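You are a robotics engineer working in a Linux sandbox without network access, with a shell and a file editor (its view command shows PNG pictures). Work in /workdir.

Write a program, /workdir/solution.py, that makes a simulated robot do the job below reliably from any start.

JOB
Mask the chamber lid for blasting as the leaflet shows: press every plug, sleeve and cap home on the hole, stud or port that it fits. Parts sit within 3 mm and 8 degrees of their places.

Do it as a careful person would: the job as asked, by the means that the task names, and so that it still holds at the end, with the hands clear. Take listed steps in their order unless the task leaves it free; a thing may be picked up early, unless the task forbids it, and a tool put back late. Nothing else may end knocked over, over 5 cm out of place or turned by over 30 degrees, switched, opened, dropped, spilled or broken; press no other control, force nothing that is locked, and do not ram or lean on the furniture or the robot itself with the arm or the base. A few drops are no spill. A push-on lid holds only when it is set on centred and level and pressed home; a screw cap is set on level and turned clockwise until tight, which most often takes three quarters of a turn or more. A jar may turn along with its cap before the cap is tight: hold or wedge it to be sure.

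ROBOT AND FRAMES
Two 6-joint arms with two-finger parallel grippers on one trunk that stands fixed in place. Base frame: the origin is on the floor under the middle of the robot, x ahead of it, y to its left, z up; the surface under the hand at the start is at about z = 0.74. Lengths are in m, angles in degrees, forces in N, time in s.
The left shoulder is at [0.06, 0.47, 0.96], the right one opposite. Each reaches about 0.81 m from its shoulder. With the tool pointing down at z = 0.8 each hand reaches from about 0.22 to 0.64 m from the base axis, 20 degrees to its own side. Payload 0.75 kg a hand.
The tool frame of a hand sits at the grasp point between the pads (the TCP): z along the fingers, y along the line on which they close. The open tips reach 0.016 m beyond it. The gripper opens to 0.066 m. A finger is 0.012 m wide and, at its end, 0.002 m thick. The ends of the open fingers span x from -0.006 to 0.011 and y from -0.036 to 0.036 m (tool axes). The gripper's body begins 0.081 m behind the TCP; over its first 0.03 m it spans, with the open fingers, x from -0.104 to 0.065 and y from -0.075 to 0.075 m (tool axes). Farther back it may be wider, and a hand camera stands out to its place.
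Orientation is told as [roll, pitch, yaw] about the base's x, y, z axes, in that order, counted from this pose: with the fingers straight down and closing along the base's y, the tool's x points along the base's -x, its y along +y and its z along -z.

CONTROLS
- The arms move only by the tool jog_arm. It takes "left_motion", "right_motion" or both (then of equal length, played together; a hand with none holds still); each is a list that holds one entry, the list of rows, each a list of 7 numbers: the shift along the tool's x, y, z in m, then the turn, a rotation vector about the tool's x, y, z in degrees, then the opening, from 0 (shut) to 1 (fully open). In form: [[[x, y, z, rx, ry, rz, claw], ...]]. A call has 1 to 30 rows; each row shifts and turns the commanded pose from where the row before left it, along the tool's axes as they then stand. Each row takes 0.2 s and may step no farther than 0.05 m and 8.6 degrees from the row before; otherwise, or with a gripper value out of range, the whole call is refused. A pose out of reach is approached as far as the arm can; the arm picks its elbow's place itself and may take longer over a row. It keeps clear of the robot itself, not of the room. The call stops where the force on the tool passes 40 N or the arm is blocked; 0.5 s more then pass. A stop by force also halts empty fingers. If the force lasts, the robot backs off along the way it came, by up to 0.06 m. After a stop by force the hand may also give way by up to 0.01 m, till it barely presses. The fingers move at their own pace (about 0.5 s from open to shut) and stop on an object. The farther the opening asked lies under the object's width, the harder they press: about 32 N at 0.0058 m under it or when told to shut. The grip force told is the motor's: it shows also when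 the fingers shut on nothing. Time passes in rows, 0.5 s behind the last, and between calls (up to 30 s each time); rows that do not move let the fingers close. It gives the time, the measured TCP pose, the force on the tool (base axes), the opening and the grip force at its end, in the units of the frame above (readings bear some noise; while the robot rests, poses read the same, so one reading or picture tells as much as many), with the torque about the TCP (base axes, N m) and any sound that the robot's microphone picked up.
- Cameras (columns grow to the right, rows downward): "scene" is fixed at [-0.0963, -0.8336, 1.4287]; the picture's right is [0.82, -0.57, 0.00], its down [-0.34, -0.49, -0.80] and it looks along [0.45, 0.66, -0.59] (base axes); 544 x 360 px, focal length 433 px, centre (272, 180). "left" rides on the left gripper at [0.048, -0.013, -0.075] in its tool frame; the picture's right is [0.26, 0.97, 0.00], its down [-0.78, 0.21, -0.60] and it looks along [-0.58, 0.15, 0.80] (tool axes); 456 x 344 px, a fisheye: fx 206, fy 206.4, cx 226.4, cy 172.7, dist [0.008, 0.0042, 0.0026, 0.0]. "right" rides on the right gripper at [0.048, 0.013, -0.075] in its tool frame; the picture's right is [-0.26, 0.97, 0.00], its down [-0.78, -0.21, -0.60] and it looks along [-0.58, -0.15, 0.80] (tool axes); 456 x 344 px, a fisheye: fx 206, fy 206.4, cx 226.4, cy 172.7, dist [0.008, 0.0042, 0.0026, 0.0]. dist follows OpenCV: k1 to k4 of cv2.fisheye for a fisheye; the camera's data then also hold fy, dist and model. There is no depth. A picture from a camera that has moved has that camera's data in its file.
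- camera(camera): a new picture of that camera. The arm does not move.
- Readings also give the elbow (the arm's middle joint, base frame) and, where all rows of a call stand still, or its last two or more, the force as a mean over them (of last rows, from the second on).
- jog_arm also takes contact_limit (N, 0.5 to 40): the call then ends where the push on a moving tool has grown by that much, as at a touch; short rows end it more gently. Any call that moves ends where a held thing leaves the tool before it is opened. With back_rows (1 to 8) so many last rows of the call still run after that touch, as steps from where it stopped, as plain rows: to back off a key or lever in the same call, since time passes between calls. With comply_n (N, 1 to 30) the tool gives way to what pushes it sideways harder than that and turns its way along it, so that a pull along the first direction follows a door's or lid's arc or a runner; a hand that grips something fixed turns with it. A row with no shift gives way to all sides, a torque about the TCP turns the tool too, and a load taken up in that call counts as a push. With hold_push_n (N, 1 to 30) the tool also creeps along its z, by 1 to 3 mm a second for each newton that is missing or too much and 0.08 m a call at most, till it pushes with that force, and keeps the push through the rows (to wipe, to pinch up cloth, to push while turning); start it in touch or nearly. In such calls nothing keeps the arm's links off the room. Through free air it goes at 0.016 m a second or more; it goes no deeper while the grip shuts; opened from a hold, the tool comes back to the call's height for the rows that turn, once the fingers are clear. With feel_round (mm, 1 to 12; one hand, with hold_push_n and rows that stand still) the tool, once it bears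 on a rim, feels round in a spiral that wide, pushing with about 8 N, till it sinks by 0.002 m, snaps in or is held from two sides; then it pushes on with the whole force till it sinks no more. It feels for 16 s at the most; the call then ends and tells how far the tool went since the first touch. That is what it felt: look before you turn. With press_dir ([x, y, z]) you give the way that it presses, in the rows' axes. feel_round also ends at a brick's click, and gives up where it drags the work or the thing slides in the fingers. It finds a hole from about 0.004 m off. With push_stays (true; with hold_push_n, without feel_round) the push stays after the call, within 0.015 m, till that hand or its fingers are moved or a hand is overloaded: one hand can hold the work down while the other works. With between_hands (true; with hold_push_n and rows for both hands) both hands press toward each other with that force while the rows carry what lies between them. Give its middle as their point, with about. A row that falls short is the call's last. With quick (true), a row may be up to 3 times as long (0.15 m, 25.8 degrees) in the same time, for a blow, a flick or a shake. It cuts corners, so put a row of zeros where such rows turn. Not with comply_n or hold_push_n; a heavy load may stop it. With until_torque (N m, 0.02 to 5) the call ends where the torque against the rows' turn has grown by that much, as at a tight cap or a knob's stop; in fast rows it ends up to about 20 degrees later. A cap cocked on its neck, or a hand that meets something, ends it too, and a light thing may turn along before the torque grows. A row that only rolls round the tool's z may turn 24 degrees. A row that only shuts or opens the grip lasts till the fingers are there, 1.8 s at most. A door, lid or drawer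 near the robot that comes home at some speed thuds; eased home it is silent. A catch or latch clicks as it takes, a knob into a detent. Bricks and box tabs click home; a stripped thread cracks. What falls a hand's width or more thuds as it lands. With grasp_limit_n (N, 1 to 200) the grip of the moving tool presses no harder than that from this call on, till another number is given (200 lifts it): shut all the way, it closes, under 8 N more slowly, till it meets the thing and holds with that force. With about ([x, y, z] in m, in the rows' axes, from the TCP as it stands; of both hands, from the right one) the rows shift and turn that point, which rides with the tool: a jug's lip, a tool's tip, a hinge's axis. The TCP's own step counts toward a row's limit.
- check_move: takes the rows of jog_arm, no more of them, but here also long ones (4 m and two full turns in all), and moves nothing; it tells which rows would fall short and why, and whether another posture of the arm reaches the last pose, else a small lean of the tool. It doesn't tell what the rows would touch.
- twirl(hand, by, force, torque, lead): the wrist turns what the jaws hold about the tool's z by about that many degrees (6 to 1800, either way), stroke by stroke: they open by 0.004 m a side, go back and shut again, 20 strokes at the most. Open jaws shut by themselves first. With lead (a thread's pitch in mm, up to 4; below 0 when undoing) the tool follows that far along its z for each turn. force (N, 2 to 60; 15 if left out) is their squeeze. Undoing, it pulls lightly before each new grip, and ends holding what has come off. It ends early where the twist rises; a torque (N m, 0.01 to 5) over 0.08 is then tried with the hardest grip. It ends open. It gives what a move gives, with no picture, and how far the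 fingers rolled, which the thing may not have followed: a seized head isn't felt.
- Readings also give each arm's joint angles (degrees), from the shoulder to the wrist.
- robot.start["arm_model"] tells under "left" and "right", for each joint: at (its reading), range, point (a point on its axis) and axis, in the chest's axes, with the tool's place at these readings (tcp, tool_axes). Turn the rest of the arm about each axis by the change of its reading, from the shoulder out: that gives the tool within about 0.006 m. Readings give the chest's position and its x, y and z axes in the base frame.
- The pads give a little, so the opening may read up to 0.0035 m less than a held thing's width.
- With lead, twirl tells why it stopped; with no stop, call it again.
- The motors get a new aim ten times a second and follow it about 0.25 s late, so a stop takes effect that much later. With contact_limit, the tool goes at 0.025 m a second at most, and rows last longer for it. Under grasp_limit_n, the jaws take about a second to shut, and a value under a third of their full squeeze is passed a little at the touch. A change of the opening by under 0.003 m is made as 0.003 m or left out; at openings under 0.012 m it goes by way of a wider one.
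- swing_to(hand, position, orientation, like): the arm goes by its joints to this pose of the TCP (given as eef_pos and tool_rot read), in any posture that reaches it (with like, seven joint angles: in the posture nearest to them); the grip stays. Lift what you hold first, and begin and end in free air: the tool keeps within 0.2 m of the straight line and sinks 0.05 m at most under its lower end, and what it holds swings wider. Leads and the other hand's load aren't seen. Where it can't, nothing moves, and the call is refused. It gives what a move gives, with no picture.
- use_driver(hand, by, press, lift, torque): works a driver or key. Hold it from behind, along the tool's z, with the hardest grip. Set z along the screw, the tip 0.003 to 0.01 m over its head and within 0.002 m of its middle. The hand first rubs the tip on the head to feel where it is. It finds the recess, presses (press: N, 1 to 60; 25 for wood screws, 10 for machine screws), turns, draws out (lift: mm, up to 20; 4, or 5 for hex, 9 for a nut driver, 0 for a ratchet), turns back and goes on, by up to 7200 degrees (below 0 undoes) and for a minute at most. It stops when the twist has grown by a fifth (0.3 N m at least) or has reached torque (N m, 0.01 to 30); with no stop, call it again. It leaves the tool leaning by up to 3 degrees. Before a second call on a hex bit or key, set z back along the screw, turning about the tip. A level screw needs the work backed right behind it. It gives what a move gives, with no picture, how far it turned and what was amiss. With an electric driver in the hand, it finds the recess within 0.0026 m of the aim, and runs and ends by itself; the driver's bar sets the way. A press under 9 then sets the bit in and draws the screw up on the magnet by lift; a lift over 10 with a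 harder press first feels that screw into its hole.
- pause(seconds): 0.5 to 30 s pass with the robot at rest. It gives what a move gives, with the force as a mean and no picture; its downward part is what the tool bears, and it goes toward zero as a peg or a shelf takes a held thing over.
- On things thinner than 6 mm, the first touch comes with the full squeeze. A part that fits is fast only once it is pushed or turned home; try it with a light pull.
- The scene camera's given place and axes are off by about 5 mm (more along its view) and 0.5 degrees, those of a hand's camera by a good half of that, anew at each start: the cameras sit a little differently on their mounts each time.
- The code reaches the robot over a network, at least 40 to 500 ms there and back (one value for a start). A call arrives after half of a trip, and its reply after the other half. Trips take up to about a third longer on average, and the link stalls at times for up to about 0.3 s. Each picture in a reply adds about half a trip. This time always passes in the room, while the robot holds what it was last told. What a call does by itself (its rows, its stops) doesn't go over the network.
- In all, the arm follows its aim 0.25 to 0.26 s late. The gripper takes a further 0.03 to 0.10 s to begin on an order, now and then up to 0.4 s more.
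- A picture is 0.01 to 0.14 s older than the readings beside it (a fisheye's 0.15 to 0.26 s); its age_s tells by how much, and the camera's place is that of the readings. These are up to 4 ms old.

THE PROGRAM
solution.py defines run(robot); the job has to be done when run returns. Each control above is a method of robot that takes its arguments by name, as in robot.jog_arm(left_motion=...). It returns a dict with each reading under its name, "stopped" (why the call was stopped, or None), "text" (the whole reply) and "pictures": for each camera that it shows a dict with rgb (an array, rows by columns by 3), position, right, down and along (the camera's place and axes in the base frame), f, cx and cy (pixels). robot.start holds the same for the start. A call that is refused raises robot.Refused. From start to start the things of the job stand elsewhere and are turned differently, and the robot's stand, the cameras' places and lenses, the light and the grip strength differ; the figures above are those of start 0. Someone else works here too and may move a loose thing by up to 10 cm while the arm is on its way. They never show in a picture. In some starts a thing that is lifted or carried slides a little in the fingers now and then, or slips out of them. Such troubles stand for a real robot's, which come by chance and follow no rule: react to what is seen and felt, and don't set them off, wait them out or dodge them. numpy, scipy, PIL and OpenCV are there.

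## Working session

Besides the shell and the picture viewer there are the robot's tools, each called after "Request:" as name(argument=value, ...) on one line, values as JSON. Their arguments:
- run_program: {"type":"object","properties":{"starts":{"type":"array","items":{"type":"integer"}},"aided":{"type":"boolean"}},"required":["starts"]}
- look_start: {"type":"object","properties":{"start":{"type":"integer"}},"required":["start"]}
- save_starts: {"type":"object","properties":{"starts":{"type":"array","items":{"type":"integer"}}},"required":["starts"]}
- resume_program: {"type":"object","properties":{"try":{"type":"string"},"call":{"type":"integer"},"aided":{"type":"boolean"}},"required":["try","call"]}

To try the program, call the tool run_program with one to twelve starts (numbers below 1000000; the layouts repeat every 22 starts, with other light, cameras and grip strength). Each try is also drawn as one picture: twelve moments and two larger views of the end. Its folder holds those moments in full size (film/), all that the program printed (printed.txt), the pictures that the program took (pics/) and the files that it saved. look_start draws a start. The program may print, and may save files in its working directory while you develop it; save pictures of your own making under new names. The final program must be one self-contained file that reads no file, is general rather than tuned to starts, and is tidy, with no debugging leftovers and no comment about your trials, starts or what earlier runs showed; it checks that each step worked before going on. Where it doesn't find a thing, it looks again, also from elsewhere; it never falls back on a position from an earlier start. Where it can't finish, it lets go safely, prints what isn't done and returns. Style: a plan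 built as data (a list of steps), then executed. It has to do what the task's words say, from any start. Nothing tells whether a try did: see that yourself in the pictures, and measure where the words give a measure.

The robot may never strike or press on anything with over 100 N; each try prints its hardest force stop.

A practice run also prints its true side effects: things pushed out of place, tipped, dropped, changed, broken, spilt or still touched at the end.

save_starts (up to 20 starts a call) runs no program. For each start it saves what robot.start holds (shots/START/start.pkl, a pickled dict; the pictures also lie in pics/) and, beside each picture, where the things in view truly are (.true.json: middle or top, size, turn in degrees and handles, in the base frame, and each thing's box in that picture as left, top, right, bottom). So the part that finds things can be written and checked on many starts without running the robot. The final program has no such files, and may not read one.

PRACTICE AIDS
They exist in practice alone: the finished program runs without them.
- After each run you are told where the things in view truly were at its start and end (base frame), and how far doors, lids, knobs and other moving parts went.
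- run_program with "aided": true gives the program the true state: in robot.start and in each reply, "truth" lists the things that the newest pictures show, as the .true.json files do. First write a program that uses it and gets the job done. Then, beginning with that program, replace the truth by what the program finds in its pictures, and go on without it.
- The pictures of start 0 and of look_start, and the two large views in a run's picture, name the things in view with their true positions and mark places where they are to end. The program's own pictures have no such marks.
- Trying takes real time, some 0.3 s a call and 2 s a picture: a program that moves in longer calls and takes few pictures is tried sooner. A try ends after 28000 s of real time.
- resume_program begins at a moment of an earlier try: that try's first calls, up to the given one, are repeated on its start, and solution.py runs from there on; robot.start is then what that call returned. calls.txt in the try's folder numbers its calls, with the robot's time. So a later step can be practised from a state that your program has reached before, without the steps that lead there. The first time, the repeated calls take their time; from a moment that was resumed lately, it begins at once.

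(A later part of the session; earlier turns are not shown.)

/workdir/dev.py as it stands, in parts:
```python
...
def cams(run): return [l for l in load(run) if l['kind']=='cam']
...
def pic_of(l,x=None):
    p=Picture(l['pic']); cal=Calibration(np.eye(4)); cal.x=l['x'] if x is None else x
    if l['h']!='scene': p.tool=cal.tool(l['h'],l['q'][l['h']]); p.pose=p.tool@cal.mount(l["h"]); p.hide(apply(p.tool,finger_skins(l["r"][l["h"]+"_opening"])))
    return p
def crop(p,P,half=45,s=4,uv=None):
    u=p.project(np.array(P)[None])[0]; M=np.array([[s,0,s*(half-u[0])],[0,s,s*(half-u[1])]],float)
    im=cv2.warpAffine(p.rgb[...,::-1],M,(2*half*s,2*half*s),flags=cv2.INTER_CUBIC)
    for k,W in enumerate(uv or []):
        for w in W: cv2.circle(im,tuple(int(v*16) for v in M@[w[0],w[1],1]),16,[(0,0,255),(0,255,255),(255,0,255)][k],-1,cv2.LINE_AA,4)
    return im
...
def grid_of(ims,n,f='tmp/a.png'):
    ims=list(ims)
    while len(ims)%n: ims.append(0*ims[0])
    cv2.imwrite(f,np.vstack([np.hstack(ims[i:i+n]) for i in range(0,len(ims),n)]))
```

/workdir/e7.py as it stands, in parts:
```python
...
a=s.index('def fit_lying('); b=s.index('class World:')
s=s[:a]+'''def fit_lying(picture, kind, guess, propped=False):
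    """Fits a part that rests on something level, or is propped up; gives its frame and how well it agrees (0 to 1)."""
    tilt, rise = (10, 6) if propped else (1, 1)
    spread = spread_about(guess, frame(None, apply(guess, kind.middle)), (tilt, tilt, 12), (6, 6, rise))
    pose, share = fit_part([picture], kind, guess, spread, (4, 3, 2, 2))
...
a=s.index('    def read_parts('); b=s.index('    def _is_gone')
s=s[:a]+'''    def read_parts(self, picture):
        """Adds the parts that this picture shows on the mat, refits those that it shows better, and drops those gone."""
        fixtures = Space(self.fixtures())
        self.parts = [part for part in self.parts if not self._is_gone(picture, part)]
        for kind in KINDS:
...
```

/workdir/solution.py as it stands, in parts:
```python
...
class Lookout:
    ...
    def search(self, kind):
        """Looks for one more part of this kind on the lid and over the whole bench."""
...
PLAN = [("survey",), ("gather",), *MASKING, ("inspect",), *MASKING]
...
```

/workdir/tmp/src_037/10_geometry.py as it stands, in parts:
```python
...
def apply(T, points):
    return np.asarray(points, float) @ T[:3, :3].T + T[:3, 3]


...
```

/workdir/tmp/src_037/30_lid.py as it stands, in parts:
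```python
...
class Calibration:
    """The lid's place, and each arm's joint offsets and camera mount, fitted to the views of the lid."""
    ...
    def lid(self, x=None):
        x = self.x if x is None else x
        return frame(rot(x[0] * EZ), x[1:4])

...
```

View /workdir/tmp/a.png

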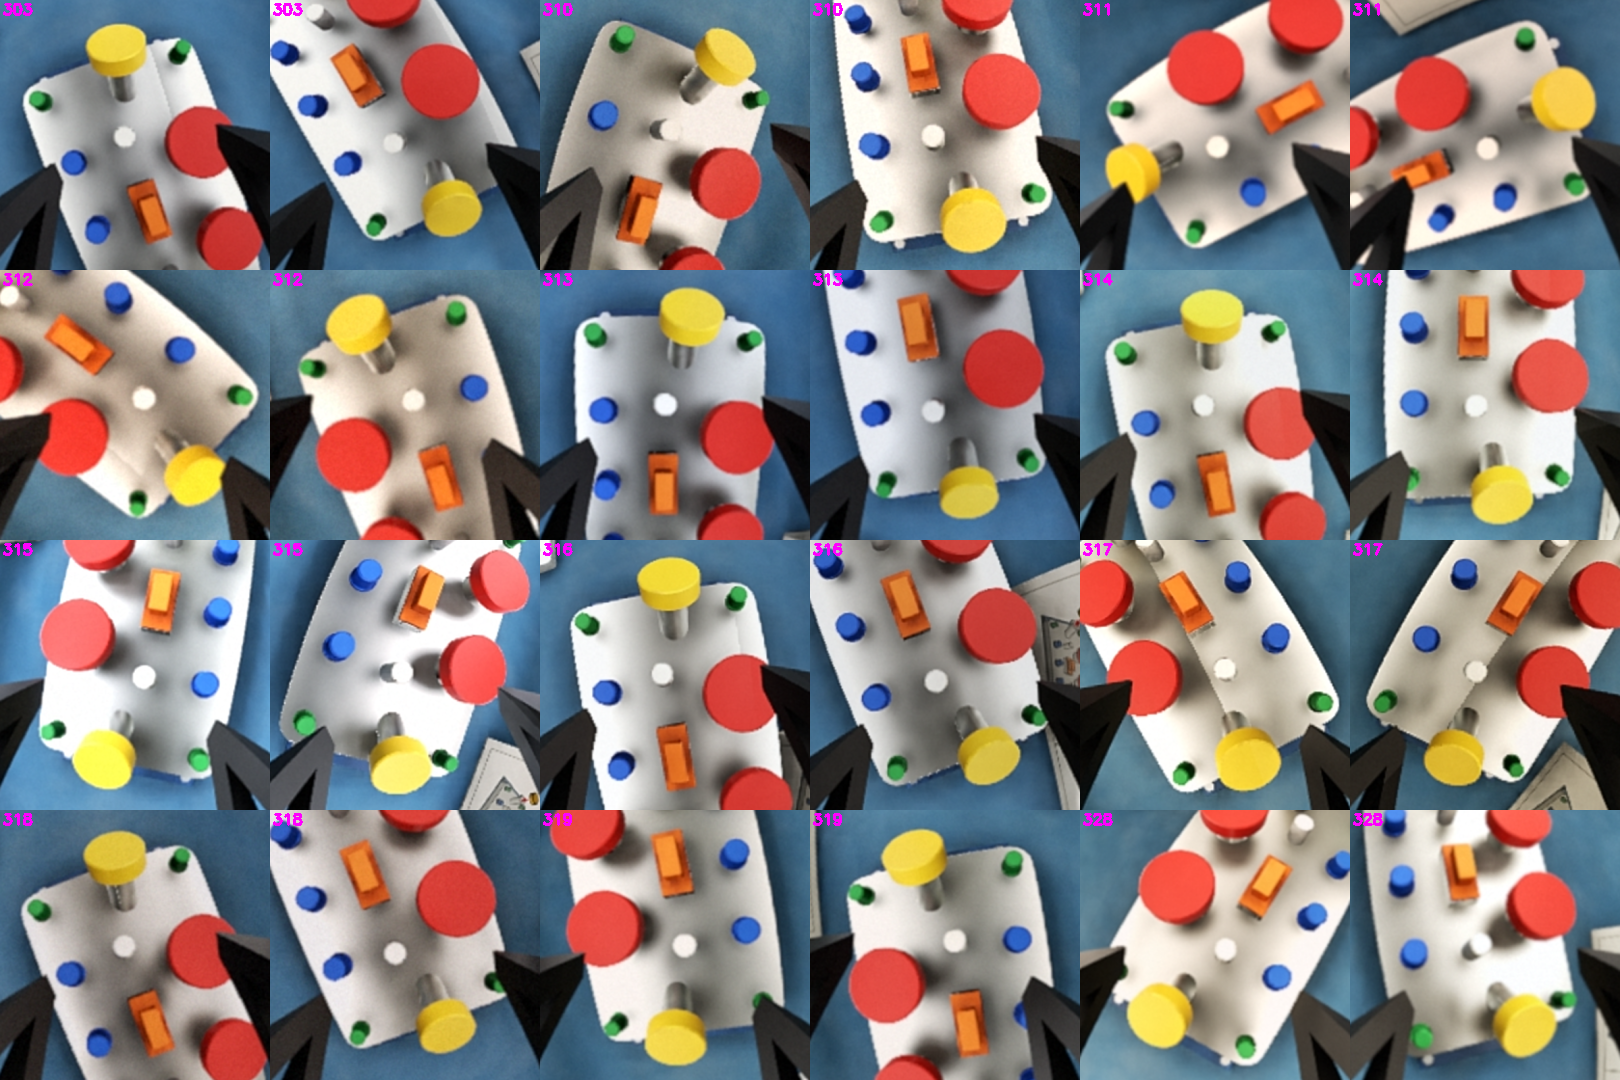

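```bash
cd /workdir && sed -n 1,45p runs/037_start319/say.txt | cut -c1-150; cat t50.py; python - <<'E'
import sys
from dev import *
C=cams('runs/037_start303'); ims=[]
for l in C[-14:]:
    p=pic_of(l); cal=Calibration(np.eye(4)); cal.x=l['x']
    ims.append(crop(p,apply(cal.lid(),[.054,-.104,0.01]),half=35,s=3))
grid_of(ims,7)
E
```

```text
survey 56 [4, 3, 2, 1, 2, 2] 2 1 2076
  gather 56
  rough inf None False
  awkward ('blue', [115.5, -42.0])
 fetch 56 blue [115.5, -42.0]
  refit 60 0.9 [-0.9, -0.8, 0.1] -2
  rough inf None False
  rough inf None False
  best_rake 2.3 left [23.1, 33.5, -3.2]
  rake 60
   drag 65 ([-0.3, -0.5, 0.9], array([-5.9,  3.3,  3.2])) > [-5.1, -1.5, -8.2] [-8.   4.8  2.8]
  review 66
   now [4, 3, 2, 1, 2, 2]
  rough 5.4 left lean 45 slope 0 open 58
  awkward ('white', [181.6, 29.0])
 fetch 69 white [181.6, 29.0]
  refit 71 0.97 [-1.2, -2.2, -0.0] 0
  rough 6.6 left lean 45 slope 0 open 36
  rough 5.6 left lean 45 slope 0 open 58
  rough 1.9 left lean 32 slope 0 open 50
  refit 73 0.78 [0.1, -0.4, -0.1] -1
  refit 75 0.75 [-0.2, 0.1, 0.3] 0
  took 83 14.5
  put_aside 83
  put_down 83
  review 89
   now [4, 3, 2, 1, 2, 2]
  rough 4.5 left lean 45 slope 0 open 58
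  awkward ('white', [181.0, 27.4])
 fetch 91 white [181.0, 27.4]
  refit 93 0.95 [-0.7, 0.4, 0.1] 1
  rough 4.6 left lean 45 slope 0 open 58
  refit 95 0.65 [-0.0, 0.2, 0.6] -2
  refit 97 0.62 [-0.1, 0.1, 0.2] -1
  took 102 26.5
  put_aside 102
  put_down 102
  review 108
   now [4, 3, 2, 1, 2, 2]
  awkward None
== rear left corner hole 110 t 301.9
 route 110 [-50.4, 222.4] 4.0 ['l b-60 l35 w22>seat'] 1s
  refit 112 0.96 [-1.1, -1.7, 0.0] -1
  refit 114 0.91 [-0.1, -0.2, 0.0] 0
  took 117 10.7
# crops round a lid point: t50.py RUN x,y,z n...
from dev import *
run='runs/'+sys.argv[1]; L=pickle.load(open(run+'/log.pkl','rb')); c=np.array(eval(sys.argv[2]))*MM; ims=[]
for n in map(int,sys.argv[3:]):
    while L[n-1]['kind']!='cam': n+=1
    l=L[n-1]
    if l['pic']['rgb'].ndim<3: l['pic']['rgb']=cv2.imdecode(l['pic']['rgb'],1)
    p=pic_of(l); w=world_at(run,n); P=apply(w.lid,c)
    uv=[outl(p,q.kind,q.pose,3) for q in w.parts if np.linalg.norm(q.middle-P)<.06]
    im=crop(p,P,*((75,2) if not __import__("os").environ.get("Z") else (36,4)),[np.vstack(uv)] if uv else None); cv2.putText(im,str(n),(5,20),0,.7,(0,255,255),2); ims.append(im)
grid_of(ims,min(5,len(ims)))
```

View /workdir/tmp/a.png

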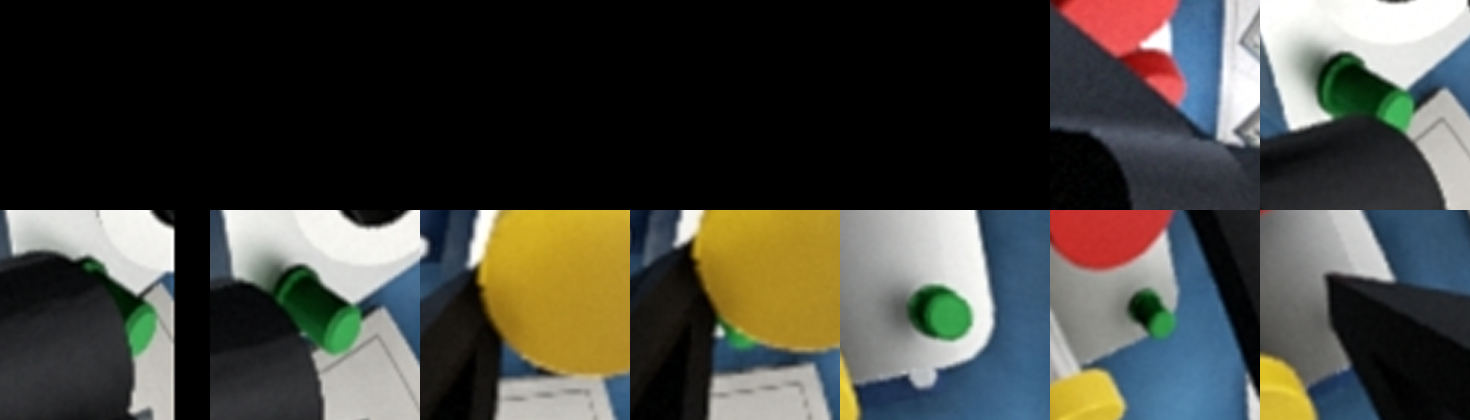

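```bash
cd /workdir && cat src/*.py > solution.py && python -c "import solution; print(solution.PLAN[:4], len(solution.PLAN))" && wc -l solution.py && awk 'length>120' solution.py; grep -nE "print\(|open\(|pickle|import |TODO|debug|trial|start [0-9]" solution.py
```

```text
[('survey',), ('gather',), ('mask', 'rear left corner hole'), ('mask', 'rear right corner hole')] 31
2503 solution.py
2:import copy
3:import functools
4:import itertools
5:from dataclasses import dataclass, replace
7:import cv2
8:import numpy as np
9:from scipy.sparse.csgraph import dijkstra
10:from scipy.spatial.transform import Rotation
2500:        print(f"Gave up: {trouble}")
2503:    print("Not masked: " + ", ".join(bare) if bare else "The lid is masked.")
```

Request:
run_program(starts=[342,343,344,345,346,347,348,349,350,351,352,353])

```text
start 342: the program ran to its end; ended at 1539 s after 724 calls; force stops 0; side effects: none; picture: runs/038_start342/film.png
truly, at the start (base frame, m): small masking plug middle [0.587, 0.184, 0.747], turned -22.0 degrees; small masking plug middle [0.397, 0.033, 0.747], turned -56.0 degrees; small masking plug middle [0.26, 0.247, 0.747], turned 136.0 degrees; small masking plug middle [0.615, -0.139, 0.747], turned -120.0 degrees; large masking plug middle [0.346, -0.205, 0.749], turned -123.0 degrees; large masking plug middle [0.287, -0.441, 0.749], turned 22.0 degrees; large masking plug middle [0.477, -0.51, 0.749], turned 13.0 degrees; stud sleeve middle [0.268, -0.055, 0.747], turned 117.0 degrees; stud sleeve middle [0.561, -0.151, 0.747], turned -114.0 degrees; slot plug middle [0.434, -0.341, 0.749], turned 170.0 degrees; wide port cap middle [0.282, -0.128, 0.747], turned -42.0 degrees; wide port cap middle [0.294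, -0.286, 0.747], turned -153.0 degrees; narrow port cap middle [0.274, 0.085, 0.747], turned 114.0 degrees; narrow port cap middle [0.482, -0.449, 0.747], turned -132.0 degrees; leaflet middle [0.664, -0.425, 0.873], turned -90.0 degrees
truly, at the end (base frame, m): small masking plug middle [0.391, -0.036, 0.78], turned 69.0 degrees; small masking plug middle [0.499, -0.244, 0.78], turned -114.0 degrees; small masking plug middle [0.499, -0.037, 0.78], turned 89.0 degrees; small masking plug middle [0.391, -0.244, 0.781], turned -83.0 degrees; large masking plug middle [0.396, -0.088, 0.781], turned -177.0 degrees; large masking plug middle [0.398, -0.14, 0.781], turned 139.0 degrees; large masking plug middle [0.397, -0.192, 0.781], turned 162.0 degrees; stud sleeve middle [0.437, -0.084, 0.789], turned 150.0 degrees; stud sleeve middle [0.437, -0.196, 0.789], turned 128.0 degrees; slot plug middle [0.437, -0.14, 0.792], turned 89.0 degrees; wide port cap middle [0.483, -0.104, 0.806], turned -141.0 degrees; wide port cap middle [0.483, -0.176, 0.806], turned 73.0 degrees; narrow port cap middle [0.451, -0.251, 0.811], turned -60.0 degrees; narrow port cap middle [0.451, -0.029, 0.811], turned -19.0 degrees; pole rod middle [0.475, 0.587, 0.782], turned -90.0 degrees; pole rod middle [0.475, 0.639, 0.782], turned -90.0 degrees
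The lid is masked.

start 343: the program ran to its end; ended at 1516 s after 662 calls; force stops 0; side effects: none; picture: runs/038_start343/film.png
truly, at the start (base frame, m): small masking plug middle [0.363, 0.265, 0.747], turned 151.0 degrees; small masking plug middle [0.291, 0.032, 0.747], turned -160.0 degrees; small masking plug middle [0.567, 0.306, 0.747], turned 122.0 degrees; small masking plug middle [0.491, 0.134, 0.747], turned 106.0 degrees; large masking plug middle [0.464, -0.133, 0.749], turned -45.0 degrees; large masking plug middle [0.405, -0.153, 0.749], turned -1.0 degrees; large masking plug middle [0.307, -0.085, 0.749], turned -10.0 degrees; stud sleeve middle [0.248, 0.091, 0.747], turned 147.0 degrees; stud sleeve middle [0.324, 0.456, 0.747], turned -119.0 degrees; slot plug middle [0.383, -0.198, 0.749], turned 1.0 degrees; wide port cap middle [0.258, 0.152, 0.747], turned 150.0 degrees; wide port cap middle [0.236, -0.023, 0.747], turned -116.0 degrees; narrow port cap middle [0.478, 0.294, 0.747], turned -53.0 degrees; narrow port cap middle [0.423, -0.264, 0.747], turned -106.0 degrees; leaflet middle [0.61, -0.206, 0.873], turned -90.0 degrees
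truly, at the end (base frame, m): small masking plug middle [0.341, 0.164, 0.781], turned 63.0 degrees; small masking plug middle [0.449, -0.044, 0.78], turned -79.0 degrees; small masking plug middle [0.449, 0.164, 0.78], turned 65.0 degrees; small masking plug middle [0.341, -0.044, 0.78], turned 85.0 degrees; large masking plug middle [0.347, 0.008, 0.781], turned 167.0 degrees; large masking plug middle [0.347, 0.06, 0.78], turned -71.0 degrees; stud sleeve middle [0.387, 0.004, 0.789], turned -177.0 degrees; stud sleeve middle [0.387, 0.116, 0.789], turned -175.0 degrees; slot plug middle [0.387, 0.06, 0.793], turned 90.0 degrees; wide port cap middle [0.433, 0.096, 0.806], turned 75.0 degrees; wide port cap middle [0.433, 0.024, 0.806], turned 2.0 degrees; narrow port cap middle [0.401, 0.171, 0.811], turned 22.0 degrees; narrow port cap middle [0.401, -0.051, 0.811], turned 96.0 degrees; pole rod middle [0.425, 0.787, 0.782], turned -90.0 degrees
The lid is masked.

start 344: the program ran to its end; ended at 1466 s after 681 calls; force stops 0; side effects: none; picture: runs/038_start344/film.png
truly, at the start (base frame, m): small masking plug middle [0.535, 0.287, 0.747], turned 132.0 degrees; small masking plug middle [0.496, 0.356, 0.747], turned 71.0 degrees; small masking plug middle [0.272, 0.107, 0.747], turned 155.0 degrees; small masking plug middle [0.417, 0.427, 0.747], turned 110.0 degrees; large masking plug middle [0.423, -0.268, 0.749], turned -120.0 degrees; large masking plug middle [0.345, -0.132, 0.749], turned -119.0 degrees; stud sleeve middle [0.479, 0.206, 0.747], turned 103.0 degrees; stud sleeve middle [0.274, 0.296, 0.747], turned -97.0 degrees; slot plug middle [0.27, -0.325, 0.749], turned 63.0 degrees; wide port cap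 middle [0.319, 0.039, 0.747], turned -40.0 degrees; narrow port cap middle [0.609, 0.121, 0.747], turned 65.0 degrees; narrow port cap middle [0.286, -0.077, 0.747], turned -52.0 degrees; leaflet middle [0.664, -0.251, 0.873], turned -88.0 degrees
truly, at the end (base frame, m): small masking plug middle [0.499, -0.095, 0.78], turned 82.0 degrees; small masking plug middle [0.499, 0.114, 0.78], turned 83.0 degrees; small masking plug middle [0.392, -0.094, 0.78], turned 140.0 degrees; small masking plug middle [0.391, 0.114, 0.78], turned -137.0 degrees; large masking plug middle [0.397, 0.062, 0.78], turned -89.0 degrees; large masking plug middle [0.397, 0.01, 0.78], turned -169.0 degrees; large masking plug middle [0.397, -0.042, 0.78], turned 178.0 degrees; stud sleeve middle [0.437, -0.046, 0.789], turned 168.0 degrees; stud sleeve middle [0.437, 0.066, 0.789], turned -159.0 degrees; slot plug middle [0.437, 0.01, 0.792], turned 90.0 degrees; wide port cap middle [0.483, 0.046, 0.806], turned -26.0 degrees; wide port cap middle [0.483, -0.026, 0.806], turned -95.0 degrees; narrow port cap middle [0.451, -0.101, 0.811], turned -38.0 degrees; narrow port cap middle [0.451, 0.121, 0.811], turned 109.0 degrees; pole rod middle [0.475, 0.737, 0.782], turned -90.0 degrees
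The lid is masked.

start 345: the program ran to its end; ended at 1625 s after 690 calls; force stops 0; side effects: none; picture: runs/038_start345/film.png
truly, at the start (base frame, m): small masking plug middle [0.286, 0.459, 0.747], turned 55.0 degrees; small masking plug middle [0.47, 0.198, 0.747], turned -38.0 degrees; small masking plug middle [0.291, 0.046, 0.747], turned 105.0 degrees; large masking plug middle [0.59, 0.042, 0.749], turned 4.0 degrees; large masking plug middle [0.314, -0.142, 0.749], turned -57.0 degrees; large masking plug middle [0.287, -0.071, 0.749], turned -161.0 degrees; stud sleeve middle [0.256, 0.348, 0.747], turned -105.0 degrees; stud sleeve middle [0.286, 0.26, 0.747], turned 151.0 degrees; slot plug middle [0.307, -0.338, 0.75], turned 80.0 degrees; wide port cap middle [0.417, 0.281, 0.747], turned 163.0 degrees; wide port cap middle [0.421, -0.407, 0.747], turned 100.0 degrees; narrow port cap middle [0.667, 0.196, 0.747], turned -27.0 degrees; narrow port cap middle [0.472, -0.207, 0.747], turned -121.0 degrees
truly, at the end (base frame, m): small masking plug middle [0.499, -0.094, 0.78], turned 99.0 degrees; small masking plug middle [0.498, 0.114, 0.781], turned 98.0 degrees; small masking plug middle [0.391, -0.094, 0.78], turned 114.0 degrees; small masking plug middle [0.391, 0.114, 0.78], turned -65.0 degrees; large masking plug middle [0.397, -0.042, 0.78], turned -179.0 degrees; large masking plug middle [0.397, 0.01, 0.78], turned -165.0 degrees; large masking plug middle [0.397, 0.062, 0.78], turned 143.0 degrees; stud sleeve middle [0.437, -0.046, 0.789], turned -170.0 degrees; stud sleeve middle [0.437, 0.066, 0.789], turned -170.0 degrees; slot plug middle [0.437, 0.01, 0.792], turned 89.0 degrees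; wide port cap middle [0.483, 0.046, 0.806], turned -139.0 degrees; wide port cap middle [0.483, -0.026, 0.806], turned 42.0 degrees; narrow port cap middle [0.451, -0.101, 0.811], turned 133.0 degrees; narrow port cap middle [0.451, 0.121, 0.811], turned 100.0 degrees; pole rod middle [0.475, 0.737, 0.782], turned -90.0 degrees; leaflet middle [0.648, -0.283, 0.873], turned -90.0 degrees
The lid is masked.

start 346: the program ran to its end; ended at 1643 s after 739 calls; force stops 0; side effects: none; picture: runs/038_start346/film.png
truly, at the start (base frame, m): small masking plug middle [0.354, 0.177, 0.747], turned -31.0 degrees; small masking plug middle [0.536, -0.039, 0.747], turned -150.0 degrees; small masking plug middle [0.373, -0.119, 0.747], turned 171.0 degrees; small masking plug middle [0.292, -0.098, 0.747], turned 158.0 degrees; large masking plug middle [0.308, -0.507, 0.749], turned -151.0 degrees; large masking plug middle [0.452, -0.675, 0.749], turned -112.0 degrees; large masking plug middle [0.364, -0.403, 0.749], turned 95.0 degrees; stud sleeve middle [0.621, -0.287, 0.747], turned -66.0 degrees; stud sleeve middle [0.329, -0.014, 0.747], turned -123.0 degrees; slot plug middle [0.326, -0.317, 0.749], turned 63.0 degrees; wide port cap middle [0.36, -0.242, 0.747], turned 57.0 degrees; wide port cap middle [0.468, -0.54, 0.747], turned -166.0 degrees; narrow port cap middle [0.632, -0.205, 0.747], turned -102.0 degrees; narrow port cap middle [0.55, -0.428, 0.747], turned 141.0 degrees
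truly, at the end (base frame, m): small masking plug middle [0.44, -0.136, 0.781], turned 111.0 degrees; small masking plug middle [0.441, -0.344, 0.78], turned -60.0 degrees; small masking plug middle [0.549, -0.136, 0.78], turned -148.0 degrees; small masking plug middle [0.549, -0.344, 0.78], turned -93.0 degrees; large masking plug middle [0.447, -0.292, 0.78], turned 158.0 degrees; large masking plug middle [0.447, -0.188, 0.78], turned 163.0 degrees; large masking plug middle [0.447, -0.24, 0.78], turned -4.0 degrees; stud sleeve middle [0.487, -0.296, 0.789], turned 122.0 degrees; stud sleeve middle [0.487, -0.184, 0.789], turned -165.0 degrees; slot plug middle [0.487, -0.24, 0.792], turned 90.0 degrees; wide port cap middle [0.533, -0.276, 0.806], turned -175.0 degrees; wide port cap middle [0.533, -0.204, 0.806], turned 140.0 degrees; narrow port cap middle [0.501, -0.351, 0.811], turned 139.0 degrees; narrow port cap middle [0.501, -0.129, 0.811], turned 156.0 degrees
The lid is masked.

start 347: the program ran to its end; ended at 1608 s after 819 calls; force stops 0; side effects: none; picture: runs/038_start347/film.png
truly, at the start (base frame, m): small masking plug middle [0.425, 0.285, 0.747], turned 112.0 degrees; small masking plug middle [0.368, 0.303, 0.747], turned 97.0 degrees; small masking plug middle [0.341, 0.036, 0.747], turned 121.0 degrees; small masking plug middle [0.308, 0.215, 0.747], turned 132.0 degrees; large masking plug middle [0.281, -0.213, 0.749], turned -23.0 degrees; large masking plug middle [0.509, -0.355, 0.749], turned -11.0 degrees; large masking plug middle [0.402, -0.383, 0.749], turned 22.0 degrees; stud sleeve middle [0.558, 0.202, 0.747], turned 110.0 degrees; stud sleeve middle [0.298, -0.129, 0.747], turned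 -174.0 degrees; slot plug middle [0.309, -0.035, 0.749], turned -37.0 degrees; wide port cap middle [0.505, 0.117, 0.747], turned -5.0 degrees; wide port cap middle [0.289, -0.477, 0.747], turned 120.0 degrees; narrow port cap middle [0.401, 0.136, 0.747], turned 70.0 degrees; narrow port cap middle [0.436, -0.295, 0.747], turned -92.0 degrees; leaflet middle [0.66, -0.334, 0.873], turned -90.0 degrees
truly, at the end (base frame, m): small masking plug middle [0.499, 0.014, 0.78], turned 85.0 degrees; small masking plug middle [0.391, -0.194, 0.78], turned -5.0 degrees; small masking plug middle [0.392, 0.014, 0.78], turned 78.0 degrees; large masking plug middle [0.397, -0.09, 0.78], turned 158.0 degrees; large masking plug middle [0.397, -0.142, 0.78], turned 163.0 degrees; large masking plug middle [0.397, -0.038, 0.78], turned 157.0 degrees; stud sleeve middle [0.437, -0.146, 0.789], turned -155.0 degrees; stud sleeve middle [0.437, -0.034, 0.789], turned -173.0 degrees; slot plug middle [0.437, -0.09, 0.792], turned 90.0 degrees; wide port cap middle [0.483, -0.054, 0.806], turned -69.0 degrees; wide port cap middle [0.483, -0.126, 0.806], turned -60.0 degrees; narrow port cap middle [0.451, 0.021, 0.811], turned 94.0 degrees; narrow port cap middle [0.451, -0.201, 0.811], turned -155.0 degrees; pole rod middle [0.475, 0.637, 0.782], turned -90.0 degrees; pole rod middle [0.475, 0.689, 0.782], turned -90.0 degrees; leaflet middle [0.66, -0.334, 0.873], turned -90.0 degrees
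The lid is masked.

start 348: the program ran to its end; ended at 1606 s after 730 calls; force stops 0; side effects: none; picture: runs/038_start348/film.png
truly, at the start (base frame, m): small masking plug middle [0.637, 0.189, 0.747], turned -39.0 degrees; small masking plug middle [0.33, 0.253, 0.747], turned -177.0 degrees; small masking plug middle [0.611, 0.112, 0.747], turned 33.0 degrees; large masking plug middle [0.314, -0.112, 0.749], turned -55.0 degrees; large masking plug middle [0.509, -0.226, 0.749], turned 119.0 degrees; large masking plug middle [0.493, -0.339, 0.749], turned -96.0 degrees; stud sleeve middle [0.522, 0.338, 0.747], turned 4.0 degrees; stud sleeve middle [0.378, 0.112, 0.747], turned 76.0 degrees; slot plug middle [0.529, -0.25, 0.749], turned -53.0 degrees; wide port cap middle [0.338, -0.024, 0.747], turned -162.0 degrees; wide port cap middle [0.491, -0.461, 0.747], turned -9.0 degrees; narrow port cap middle [0.468, 0.315, 0.747], turned -163.0 degrees; narrow port cap middle [0.634, -0.035, 0.747], turned -121.0 degrees
truly, at the end (base frame, m): small masking plug middle [0.441, -0.144, 0.78], turned 154.0 degrees; small masking plug middle [0.549, -0.144, 0.78], turned 149.0 degrees; small masking plug middle [0.441, 0.064, 0.78], turned -177.0 degrees; small masking plug middle [0.549, 0.064, 0.78], turned 93.0 degrees; large masking plug middle [0.447, 0.012, 0.78], turned -159.0 degrees; large masking plug middle [0.447, -0.092, 0.78], turned 122.0 degrees; large masking plug middle [0.447, -0.04, 0.781], turned 179.0 degrees; stud sleeve middle [0.487, 0.016, 0.789], turned 162.0 degrees; stud sleeve middle [0.487, -0.096, 0.789], turned 177.0 degrees; slot plug middle [0.487, -0.04, 0.792], turned 90.0 degrees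; wide port cap middle [0.533, -0.004, 0.806], turned -96.0 degrees; wide port cap middle [0.533, -0.076, 0.806], turned 77.0 degrees; narrow port cap middle [0.501, 0.071, 0.811], turned -20.0 degrees; narrow port cap middle [0.501, -0.151, 0.811], turned 124.0 degrees; pole rod middle [0.525, 0.687, 0.782], turned -90.0 degrees; pole rod middle [0.525, 0.739, 0.782], turned -90.0 degrees
The lid is masked.

start 349: the program ran to its end; ended at 2528 s after 1004 calls; force stops 0; side effects: none; picture: runs/038_start349/film.png
truly, at the start (base frame, m): small masking plug middle [0.597, 0.174, 0.747], turned 103.0 degrees; small masking plug middle [0.357, 0.336, 0.747], turned 77.0 degrees; small masking plug middle [0.431, 0.173, 0.747], turned -173.0 degrees; small masking plug middle [0.309, 0.243, 0.747], turned 154.0 degrees; large masking plug middle [0.383, -0.024, 0.749], turned 90.0 degrees; large masking plug middle [0.593, 0.023, 0.749], turned 140.0 degrees; large masking plug middle [0.347, -0.175, 0.749], turned 93.0 degrees; stud sleeve middle [0.529, 0.252, 0.747], turned 10.0 degrees; stud sleeve middle [0.369, 0.059, 0.747], turned -35.0 degrees; slot plug middle [0.314, -0.096, 0.749], turned 89.0 degrees; wide port cap middle [0.731, 0.218, 0.747], turned 60.0 degrees; wide port cap middle [0.346, 0.129, 0.747], turned -69.0 degrees; narrow port cap middle [0.459, 0.403, 0.747], turned -118.0 degrees; narrow port cap middle [0.479, -0.333, 0.747], turned -8.0 degrees
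truly, at the end (base frame, m): small masking plug middle [0.549, 0.114, 0.78], turned 105.0 degrees; small masking plug middle [0.441, -0.094, 0.78], turned 83.0 degrees; small masking plug middle [0.441, 0.114, 0.78], turned -158.0 degrees; small masking plug middle [0.549, -0.094, 0.78], turned 103.0 degrees; large masking plug middle [0.447, 0.062, 0.78], turned 179.0 degrees; large masking plug middle [0.448, -0.042, 0.781], turned -13.0 degrees; large masking plug middle [0.447, 0.009, 0.781], turned -161.0 degrees; stud sleeve middle [0.487, -0.046, 0.789], turned 179.0 degrees; stud sleeve middle [0.487, 0.066, 0.789], turned 176.0 degrees; slot plug middle [0.487, 0.01, 0.792], turned 90.0 degrees; wide port cap middle [0.533, -0.026, 0.806], turned -104.0 degrees; wide port cap middle [0.533, 0.046, 0.806], turned 11.0 degrees; narrow port cap middle [0.501, 0.121, 0.811], turned -95.0 degrees; narrow port cap middle [0.501, -0.101, 0.811], turned 172.0 degrees; pole rod middle [0.525, 0.737, 0.782], turned -90.0 degrees
The lid is masked.

start 350: the program ran to its end; ended at 1491 s after 695 calls; force stops 0; side effects: none; picture: runs/038_start350/film.png
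truly, at the start (base frame, m): small masking plug middle [0.503, 0.39, 0.747], turned -66.0 degrees; small masking plug middle [0.389, 0.381, 0.747], turned 112.0 degrees; small masking plug middle [0.428, 0.05, 0.747], turned 174.0 degrees; small masking plug middle [0.444, 0.007, 0.747], turned 13.0 degrees; large masking plug middle [0.367, -0.37, 0.749], turned -125.0 degrees; large masking plug middle [0.346, -0.21, 0.749], turned -112.0 degrees; large masking plug middle [0.577, -0.449, 0.749], turned -104.0 degrees; stud sleeve middle [0.517, 0.258, 0.747], turned 96.0 degrees; slot plug middle [0.361, -0.11, 0.749], turned 153.0 degrees; wide port cap middle [0.638, 0.224, 0.747], turned 147.0 degrees; wide port cap middle [0.507, -0.334, 0.747], turned 178.0 degrees; narrow port cap middle [0.529, 0.319, 0.747], turned -98.0 degrees; narrow port cap middle [0.378, -0.266, 0.747], turned -17.0 degrees
truly, at the end (base frame, m): small masking plug middle [0.599, 0.114, 0.78], turned 107.0 degrees; small masking plug middle [0.491, 0.114, 0.78], turned -157.0 degrees; small masking plug middle [0.599, -0.094, 0.78], turned -86.0 degrees; small masking plug middle [0.491, -0.094, 0.78], turned -167.0 degrees; large masking plug middle [0.497, 0.061, 0.781], turned -149.0 degrees; large masking plug middle [0.497, -0.042, 0.78], turned -158.0 degrees; large masking plug middle [0.497, 0.01, 0.78], turned -154.0 degrees; stud sleeve middle [0.537, -0.046, 0.789], turned -166.0 degrees; stud sleeve middle [0.537, 0.066, 0.789], turned -169.0 degrees; slot plug middle [0.537, 0.01, 0.792], turned 90.0 degrees; wide port cap middle [0.583, -0.026, 0.806], turned -48.0 degrees; wide port cap middle [0.583, 0.046, 0.806], turned 17.0 degrees; narrow port cap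 middle [0.551, 0.121, 0.811], turned 164.0 degrees; narrow port cap middle [0.551, -0.101, 0.811], turned -13.0 degrees
The lid is masked.

start 351: the program ran to its end; ended at 1553 s after 716 calls; force stops 0; side effects: none; picture: runs/038_start351/film.png
truly, at the start (base frame, m): small masking plug middle [0.531, 0.076, 0.747], turned -41.0 degrees; small masking plug middle [0.401, 0.022, 0.747], turned -142.0 degrees; small masking plug middle [0.551, 0.16, 0.747], turned 106.0 degrees; small masking plug middle [0.47, 0.157, 0.747], turned 30.0 degrees; large masking plug middle [0.325, -0.128, 0.749], turned 58.0 degrees; large masking plug middle [0.411, -0.393, 0.749], turned -129.0 degrees; large masking plug middle [0.458, -0.48, 0.749], turned 128.0 degrees; stud sleeve middle [0.577, -0.105, 0.747], turned 29.0 degrees; stud sleeve middle [0.268, 0.201, 0.747], turned 24.0 degrees; slot plug middle [0.286, -0.51, 0.749], turned -16.0 degrees; wide port cap middle [0.476, 0.304, 0.747], turned -102.0 degrees; wide port cap middle [0.4, -0.334, 0.747], turned -176.0 degrees; narrow port cap middle [0.283, 0.13, 0.747], turned -155.0 degrees; narrow port cap middle [0.29, -0.231, 0.747], turned -110.0 degrees; leaflet middle [0.668, -0.393, 0.873], turned -90.0 degrees
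truly, at the end (base frame, m): small masking plug middle [0.391, -0.244, 0.78], turned -150.0 degrees; small masking plug middle [0.499, -0.244, 0.781], turned 69.0 degrees; small masking plug middle [0.391, -0.036, 0.78], turned -70.0 degrees; small masking plug middle [0.499, -0.036, 0.78], turned 103.0 degrees; large masking plug middle [0.397, -0.192, 0.78], turned 160.0 degrees; large masking plug middle [0.397, -0.14, 0.781], turned 138.0 degrees; large masking plug middle [0.397, -0.088, 0.78], turned 178.0 degrees; stud sleeve middle [0.437, -0.196, 0.789], turned 121.0 degrees; stud sleeve middle [0.437, -0.084, 0.789], turned 139.0 degrees; slot plug middle [0.437, -0.14, 0.792], turned 90.0 degrees; wide port cap middle [0.483, -0.176, 0.806], turned -147.0 degrees; wide port cap middle [0.483, -0.104, 0.806], turned -75.0 degrees; narrow port cap middle [0.451, -0.029, 0.811], turned 89.0 degrees; narrow port cap middle [0.451, -0.251, 0.811], turned 38.0 degrees; pole rod middle [0.475, 0.587, 0.782], turned -90.0 degrees; leaflet middle [0.668, -0.393, 0.873], turned -90.0 degrees
The lid is masked.

start 352: the program ran to its end; ended at 1875 s after 802 calls; force stops 0; side effects: none; picture: runs/038_start352/film.png
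truly, at the start (base frame, m): small masking plug middle [0.26, 0.234, 0.747], turned -28.0 degrees; small masking plug middle [0.484, 0.042, 0.747], turned -162.0 degrees; small masking plug middle [0.468, 0.143, 0.747], turned 161.0 degrees; large masking plug middle [0.269, -0.126, 0.749], turned 148.0 degrees; large masking plug middle [0.348, -0.503, 0.749], turned -94.0 degrees; large masking plug middle [0.487, -0.315, 0.749], turned 50.0 degrees; stud sleeve middle [0.552, -0.138, 0.747], turned 26.0 degrees; stud sleeve middle [0.329, 0.235, 0.747], turned -11.0 degrees; slot plug middle [0.299, -0.388, 0.749], turned 166.0 degrees; wide port cap middle [0.612, -0.038, 0.747], turned -178.0 degrees; wide port cap middle [0.309, -0.231, 0.747], turned 69.0 degrees; narrow port cap middle [0.317, 0.355, 0.747], turned 40.0 degrees; narrow port cap middle [0.428, -0.403, 0.747], turned -36.0 degrees
truly, at the end (base frame, m): small masking plug middle [0.498, -0.036, 0.78], turned 109.0 degrees; small masking plug middle [0.392, -0.036, 0.78], turned 1.0 degrees; small masking plug middle [0.391, -0.244, 0.78], turned 81.0 degrees; small masking plug middle [0.499, -0.244, 0.78], turned -21.0 degrees; large masking plug middle [0.397, -0.087, 0.781], turned 167.0 degrees; large masking plug middle [0.397, -0.14, 0.78], turned -170.0 degrees; large masking plug middle [0.397, -0.192, 0.781], turned 128.0 degrees; stud sleeve middle [0.437, -0.084, 0.789], turned 150.0 degrees; stud sleeve middle [0.437, -0.196, 0.789], turned 117.0 degrees; slot plug middle [0.437, -0.14, 0.792], turned 90.0 degrees; wide port cap middle [0.483, -0.176, 0.806], turned 66.0 degrees; wide port cap middle [0.483, -0.104, 0.806], turned -174.0 degrees; narrow port cap middle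 [0.451, -0.029, 0.811], turned -31.0 degrees; narrow port cap middle [0.451, -0.251, 0.811], turned 156.0 degrees; leaflet middle [0.64, -0.417, 0.873], turned -91.0 degrees
The lid is masked.

start 353: the program ran to its end; ended at 1474 s after 704 calls; force stops 0; side effects: none; picture: runs/038_start353/film.png
truly, at the start (base frame, m): small masking plug middle [0.569, 0.335, 0.747], turned -19.0 degrees; small masking plug middle [0.494, 0.287, 0.747], turned -175.0 degrees; small masking plug middle [0.551, 0.238, 0.747], turned -60.0 degrees; small masking plug middle [0.36, 0.112, 0.747], turned 151.0 degrees; large masking plug middle [0.604, -0.236, 0.749], turned -132.0 degrees; large masking plug middle [0.443, -0.042, 0.749], turned -105.0 degrees; large masking plug middle [0.367, -0.063, 0.749], turned -104.0 degrees; stud sleeve middle [0.371, 0.399, 0.747], turned 170.0 degrees; stud sleeve middle [0.391, 0.058, 0.747], turned 62.0 degrees; slot plug middle [0.381, -0.407, 0.749], turned 175.0 degrees; wide port cap middle [0.518, 0.16, 0.747], turned 114.0 degrees; wide port cap middle [0.419, -0.145, 0.747], turned -111.0 degrees; narrow port cap middle [0.359, 0.305, 0.747], turned -90.0 degrees; narrow port cap middle [0.55, -0.293, 0.747], turned -29.0 degrees
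truly, at the end (base frame, m): small masking plug middle [0.491, 0.064, 0.78], turned 164.0 degrees; small masking plug middle [0.599, -0.144, 0.78], turned 147.0 degrees; small masking plug middle [0.491, -0.144, 0.78], turned -64.0 degrees; small masking plug middle [0.599, 0.065, 0.781], turned 87.0 degrees; large masking plug middle [0.497, -0.092, 0.78], turned -176.0 degrees; large masking plug middle [0.497, 0.012, 0.78], turned -158.0 degrees; large masking plug middle [0.498, -0.04, 0.781], turned -170.0 degrees; stud sleeve middle [0.537, 0.016, 0.789], turned 174.0 degrees; stud sleeve middle [0.537, -0.096, 0.789], turned 170.0 degrees; slot plug middle [0.537, -0.04, 0.792], turned 90.0 degrees; wide port cap middle [0.583, -0.004, 0.806], turned 140.0 degrees; wide port cap middle [0.583, -0.076, 0.806], turned -175.0 degrees; narrow port cap middle [0.551, 0.071, 0.811], turned -134.0 degrees; narrow port cap middle [0.551, -0.151, 0.811], turned -52.0 degrees; pole rod middle [0.575, 0.687, 0.782], turned -90.0 degrees
The lid is masked.
```

```bash
cd /workdir; cat src/*.py | cmp - solution.py && echo same; ls runs/038_start349 runs/038_start349/film; ls runs/038_start349/pics | wc -l; head -c 1200 runs/038_start349/calls.txt; echo; grep -ciE "heard|thud|pop|left the|slip" runs/038_*/calls.txt
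python - <<'E'
import glob,cv2,numpy as np,re
ims=[]
for s in (343,347,349):
    F=sorted(glob.glob(f'runs/038_start{s}/pics/*.png'),key=lambda f:int(re.search(r'pics/(\d+)',f)[1]))
    col=[]
    for f in F[-2:]:
        im=cv2.imread(f); cv2.putText(im,f'{s} '+f.split('/')[-1],(4,18),0,.6,(255,0,255),2); col.append(im)
    ims.append(np.vstack(col))
cv2.imwrite('tmp/a.png',np.hstack(ims))
E
```

```text
same
runs/038_start349:
calls.txt
film
film.png
pics
printed.txt
solution.py

runs/038_start349/film:
00_0s.png
01_56s.png
02_119s.png
03_194s.png
04_382s.png
05_602s.png
06_918s.png
07_1130s.png
08_1396s.png
09_1726s.png
10_2129s.png
11_2528s.png
414
1 1.4 s swing_to
2 2.4 s swing_to
3 6.6 s jog_arm
4 11.6 s jog_arm
5 11.8 s camera
6 19.4 s jog_arm
7 25.2 s jog_arm
8 25.5 s camera
9 30.1 s jog_arm
10 30.3 s camera
11 34.4 s jog_arm
12 34.8 s camera
13 42.3 s jog_arm
14 46.2 s jog_arm
15 46.6 s camera
16 51.3 s jog_arm
17 51.6 s camera
18 56.2 s jog_arm
19 56.5 s camera
20 60.0 s jog_arm
21 60.2 s camera
22 64.4 s jog_arm
23 64.6 s camera
24 68.4 s jog_arm
25 68.6 s camera
26 73.2 s jog_arm
27 73.5 s camera
28 78.5 s jog_arm
29 78.8 s camera
30 85.7 s jog_arm
31 91.7 s jog_arm
32 92.0 s camera
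33 100.1 s jog_arm
34 105.9 s jog_arm
35 106.2 s camera
36 111.1 s jog_arm
37 111.3 s camera
38 119.5 s jog_arm
39 126.0 s jog_arm
40 126.3 s camera
41 132.5 s jog_arm
42 132.8 s camera
43 140.6 s jog_arm
44 140.8 s camera
45 146.9 s jog_arm
46 147.2 s camera
47 150.1 s jog_arm
48 150.4 s camera
49 154.8 s jog_arm
50 155.1 s camera
51 159.4 s jog_arm
52 159.7 s camera
53 166.6 s jog_arm
54 170.1 s jog_arm
55 170.3 s camera
56 175.9 s jog_arm
57 176.2 s camera
58 181.0 s jog_arm
59 181.3 s camera
60 185.0 s jog_arm
61 189.6 s jog_arm
62 189.8 s camera
63 194.4 s jog_arm
64 197.4 s jog_arm
65 197.7 s camera
66 226.0 s jog_arm
67 232.8 s jog_
runs/038_start342/calls.txt:0
runs/038_start343/calls.txt:0
runs/038_start344/calls.txt:0
runs/038_start345/calls.txt:0
runs/038_start346/calls.txt:0
runs/038_start347/calls.txt:0
runs/038_start348/calls.txt:0
runs/038_start349/calls.txt:0
runs/038_start350/calls.txt:0
runs/038_start351/calls.txt:0
runs/038_start352/calls.txt:0
runs/038_start353/calls.txt:0
```

View /workdir/tmp/a.png

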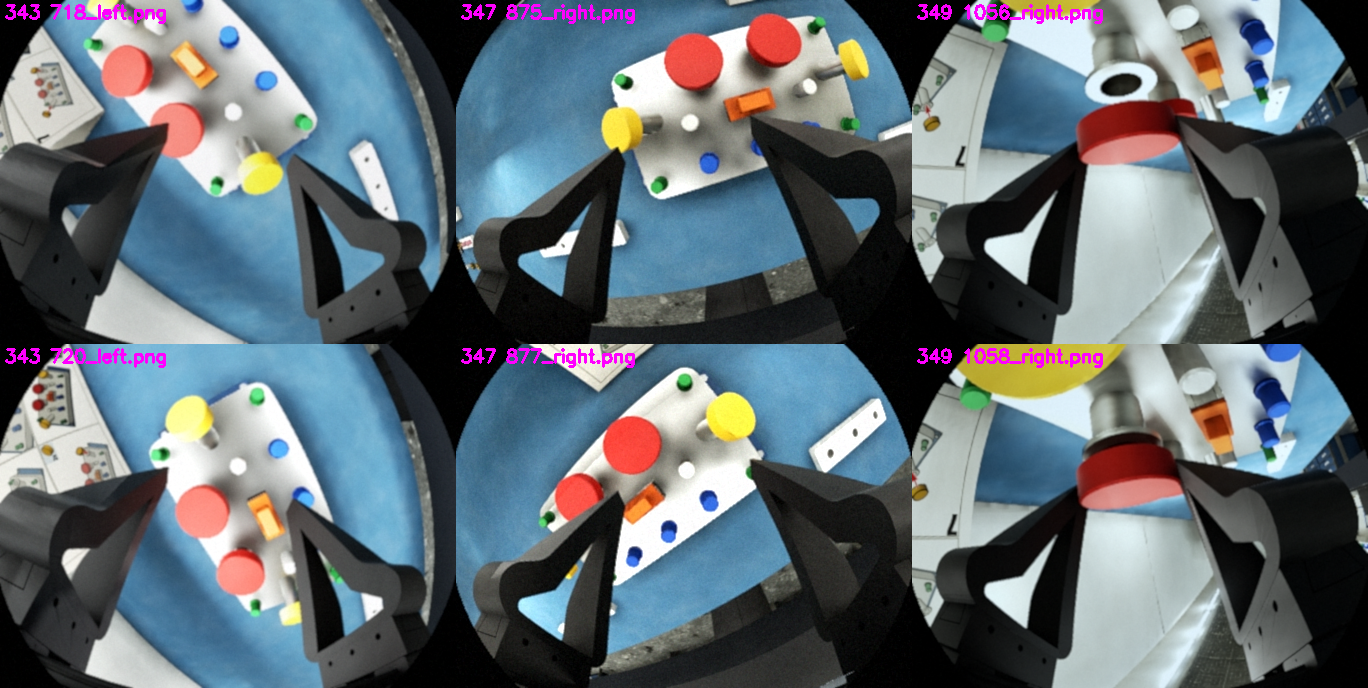

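View /workdir/runs/038_start349/film.png

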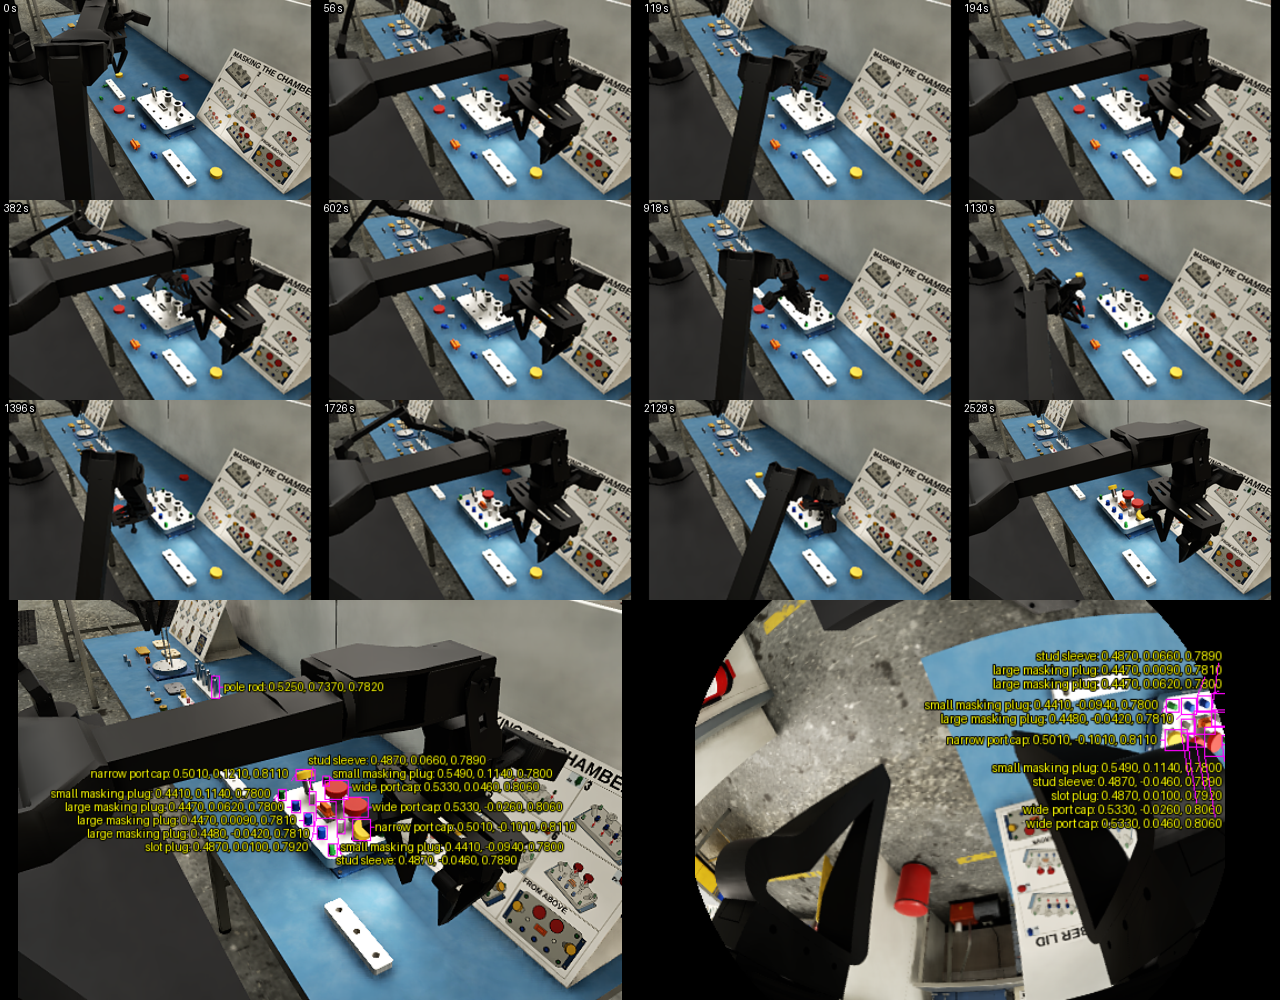

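```bash
cd /workdir; python - <<'E'
import glob,cv2,numpy as np,re,json
run='runs/038_start349'
cam=[l.split() for l in open(run+'/calls.txt') if 'camera' in l]
F=sorted(glob.glob(run+'/pics/*.png'),key=lambda f:int(re.search(r'pics/(\d+)',f)[1]))[3:]
print(len(cam),len(F))
ims=[]
for c,f in zip(cam,F):
    if 1660<float(c[1])<2200:
        im=cv2.resize(cv2.imread(f),(228,172),interpolation=cv2.INTER_AREA); cv2.putText(im,f'{c[0]} {c[1]} {f.split("_")[-1][0]}',(2,12),0,.45,(255,0,255),1); ims.append(im)
print(len(ims))
n=7
while len(ims)%n: ims.append(0*ims[0])
cv2.imwrite('tmp/a.png',np.vstack([np.hstack(ims[i:i+n]) for i in range(0,len(ims),n)]))
E
```

```text
204 204
42
```

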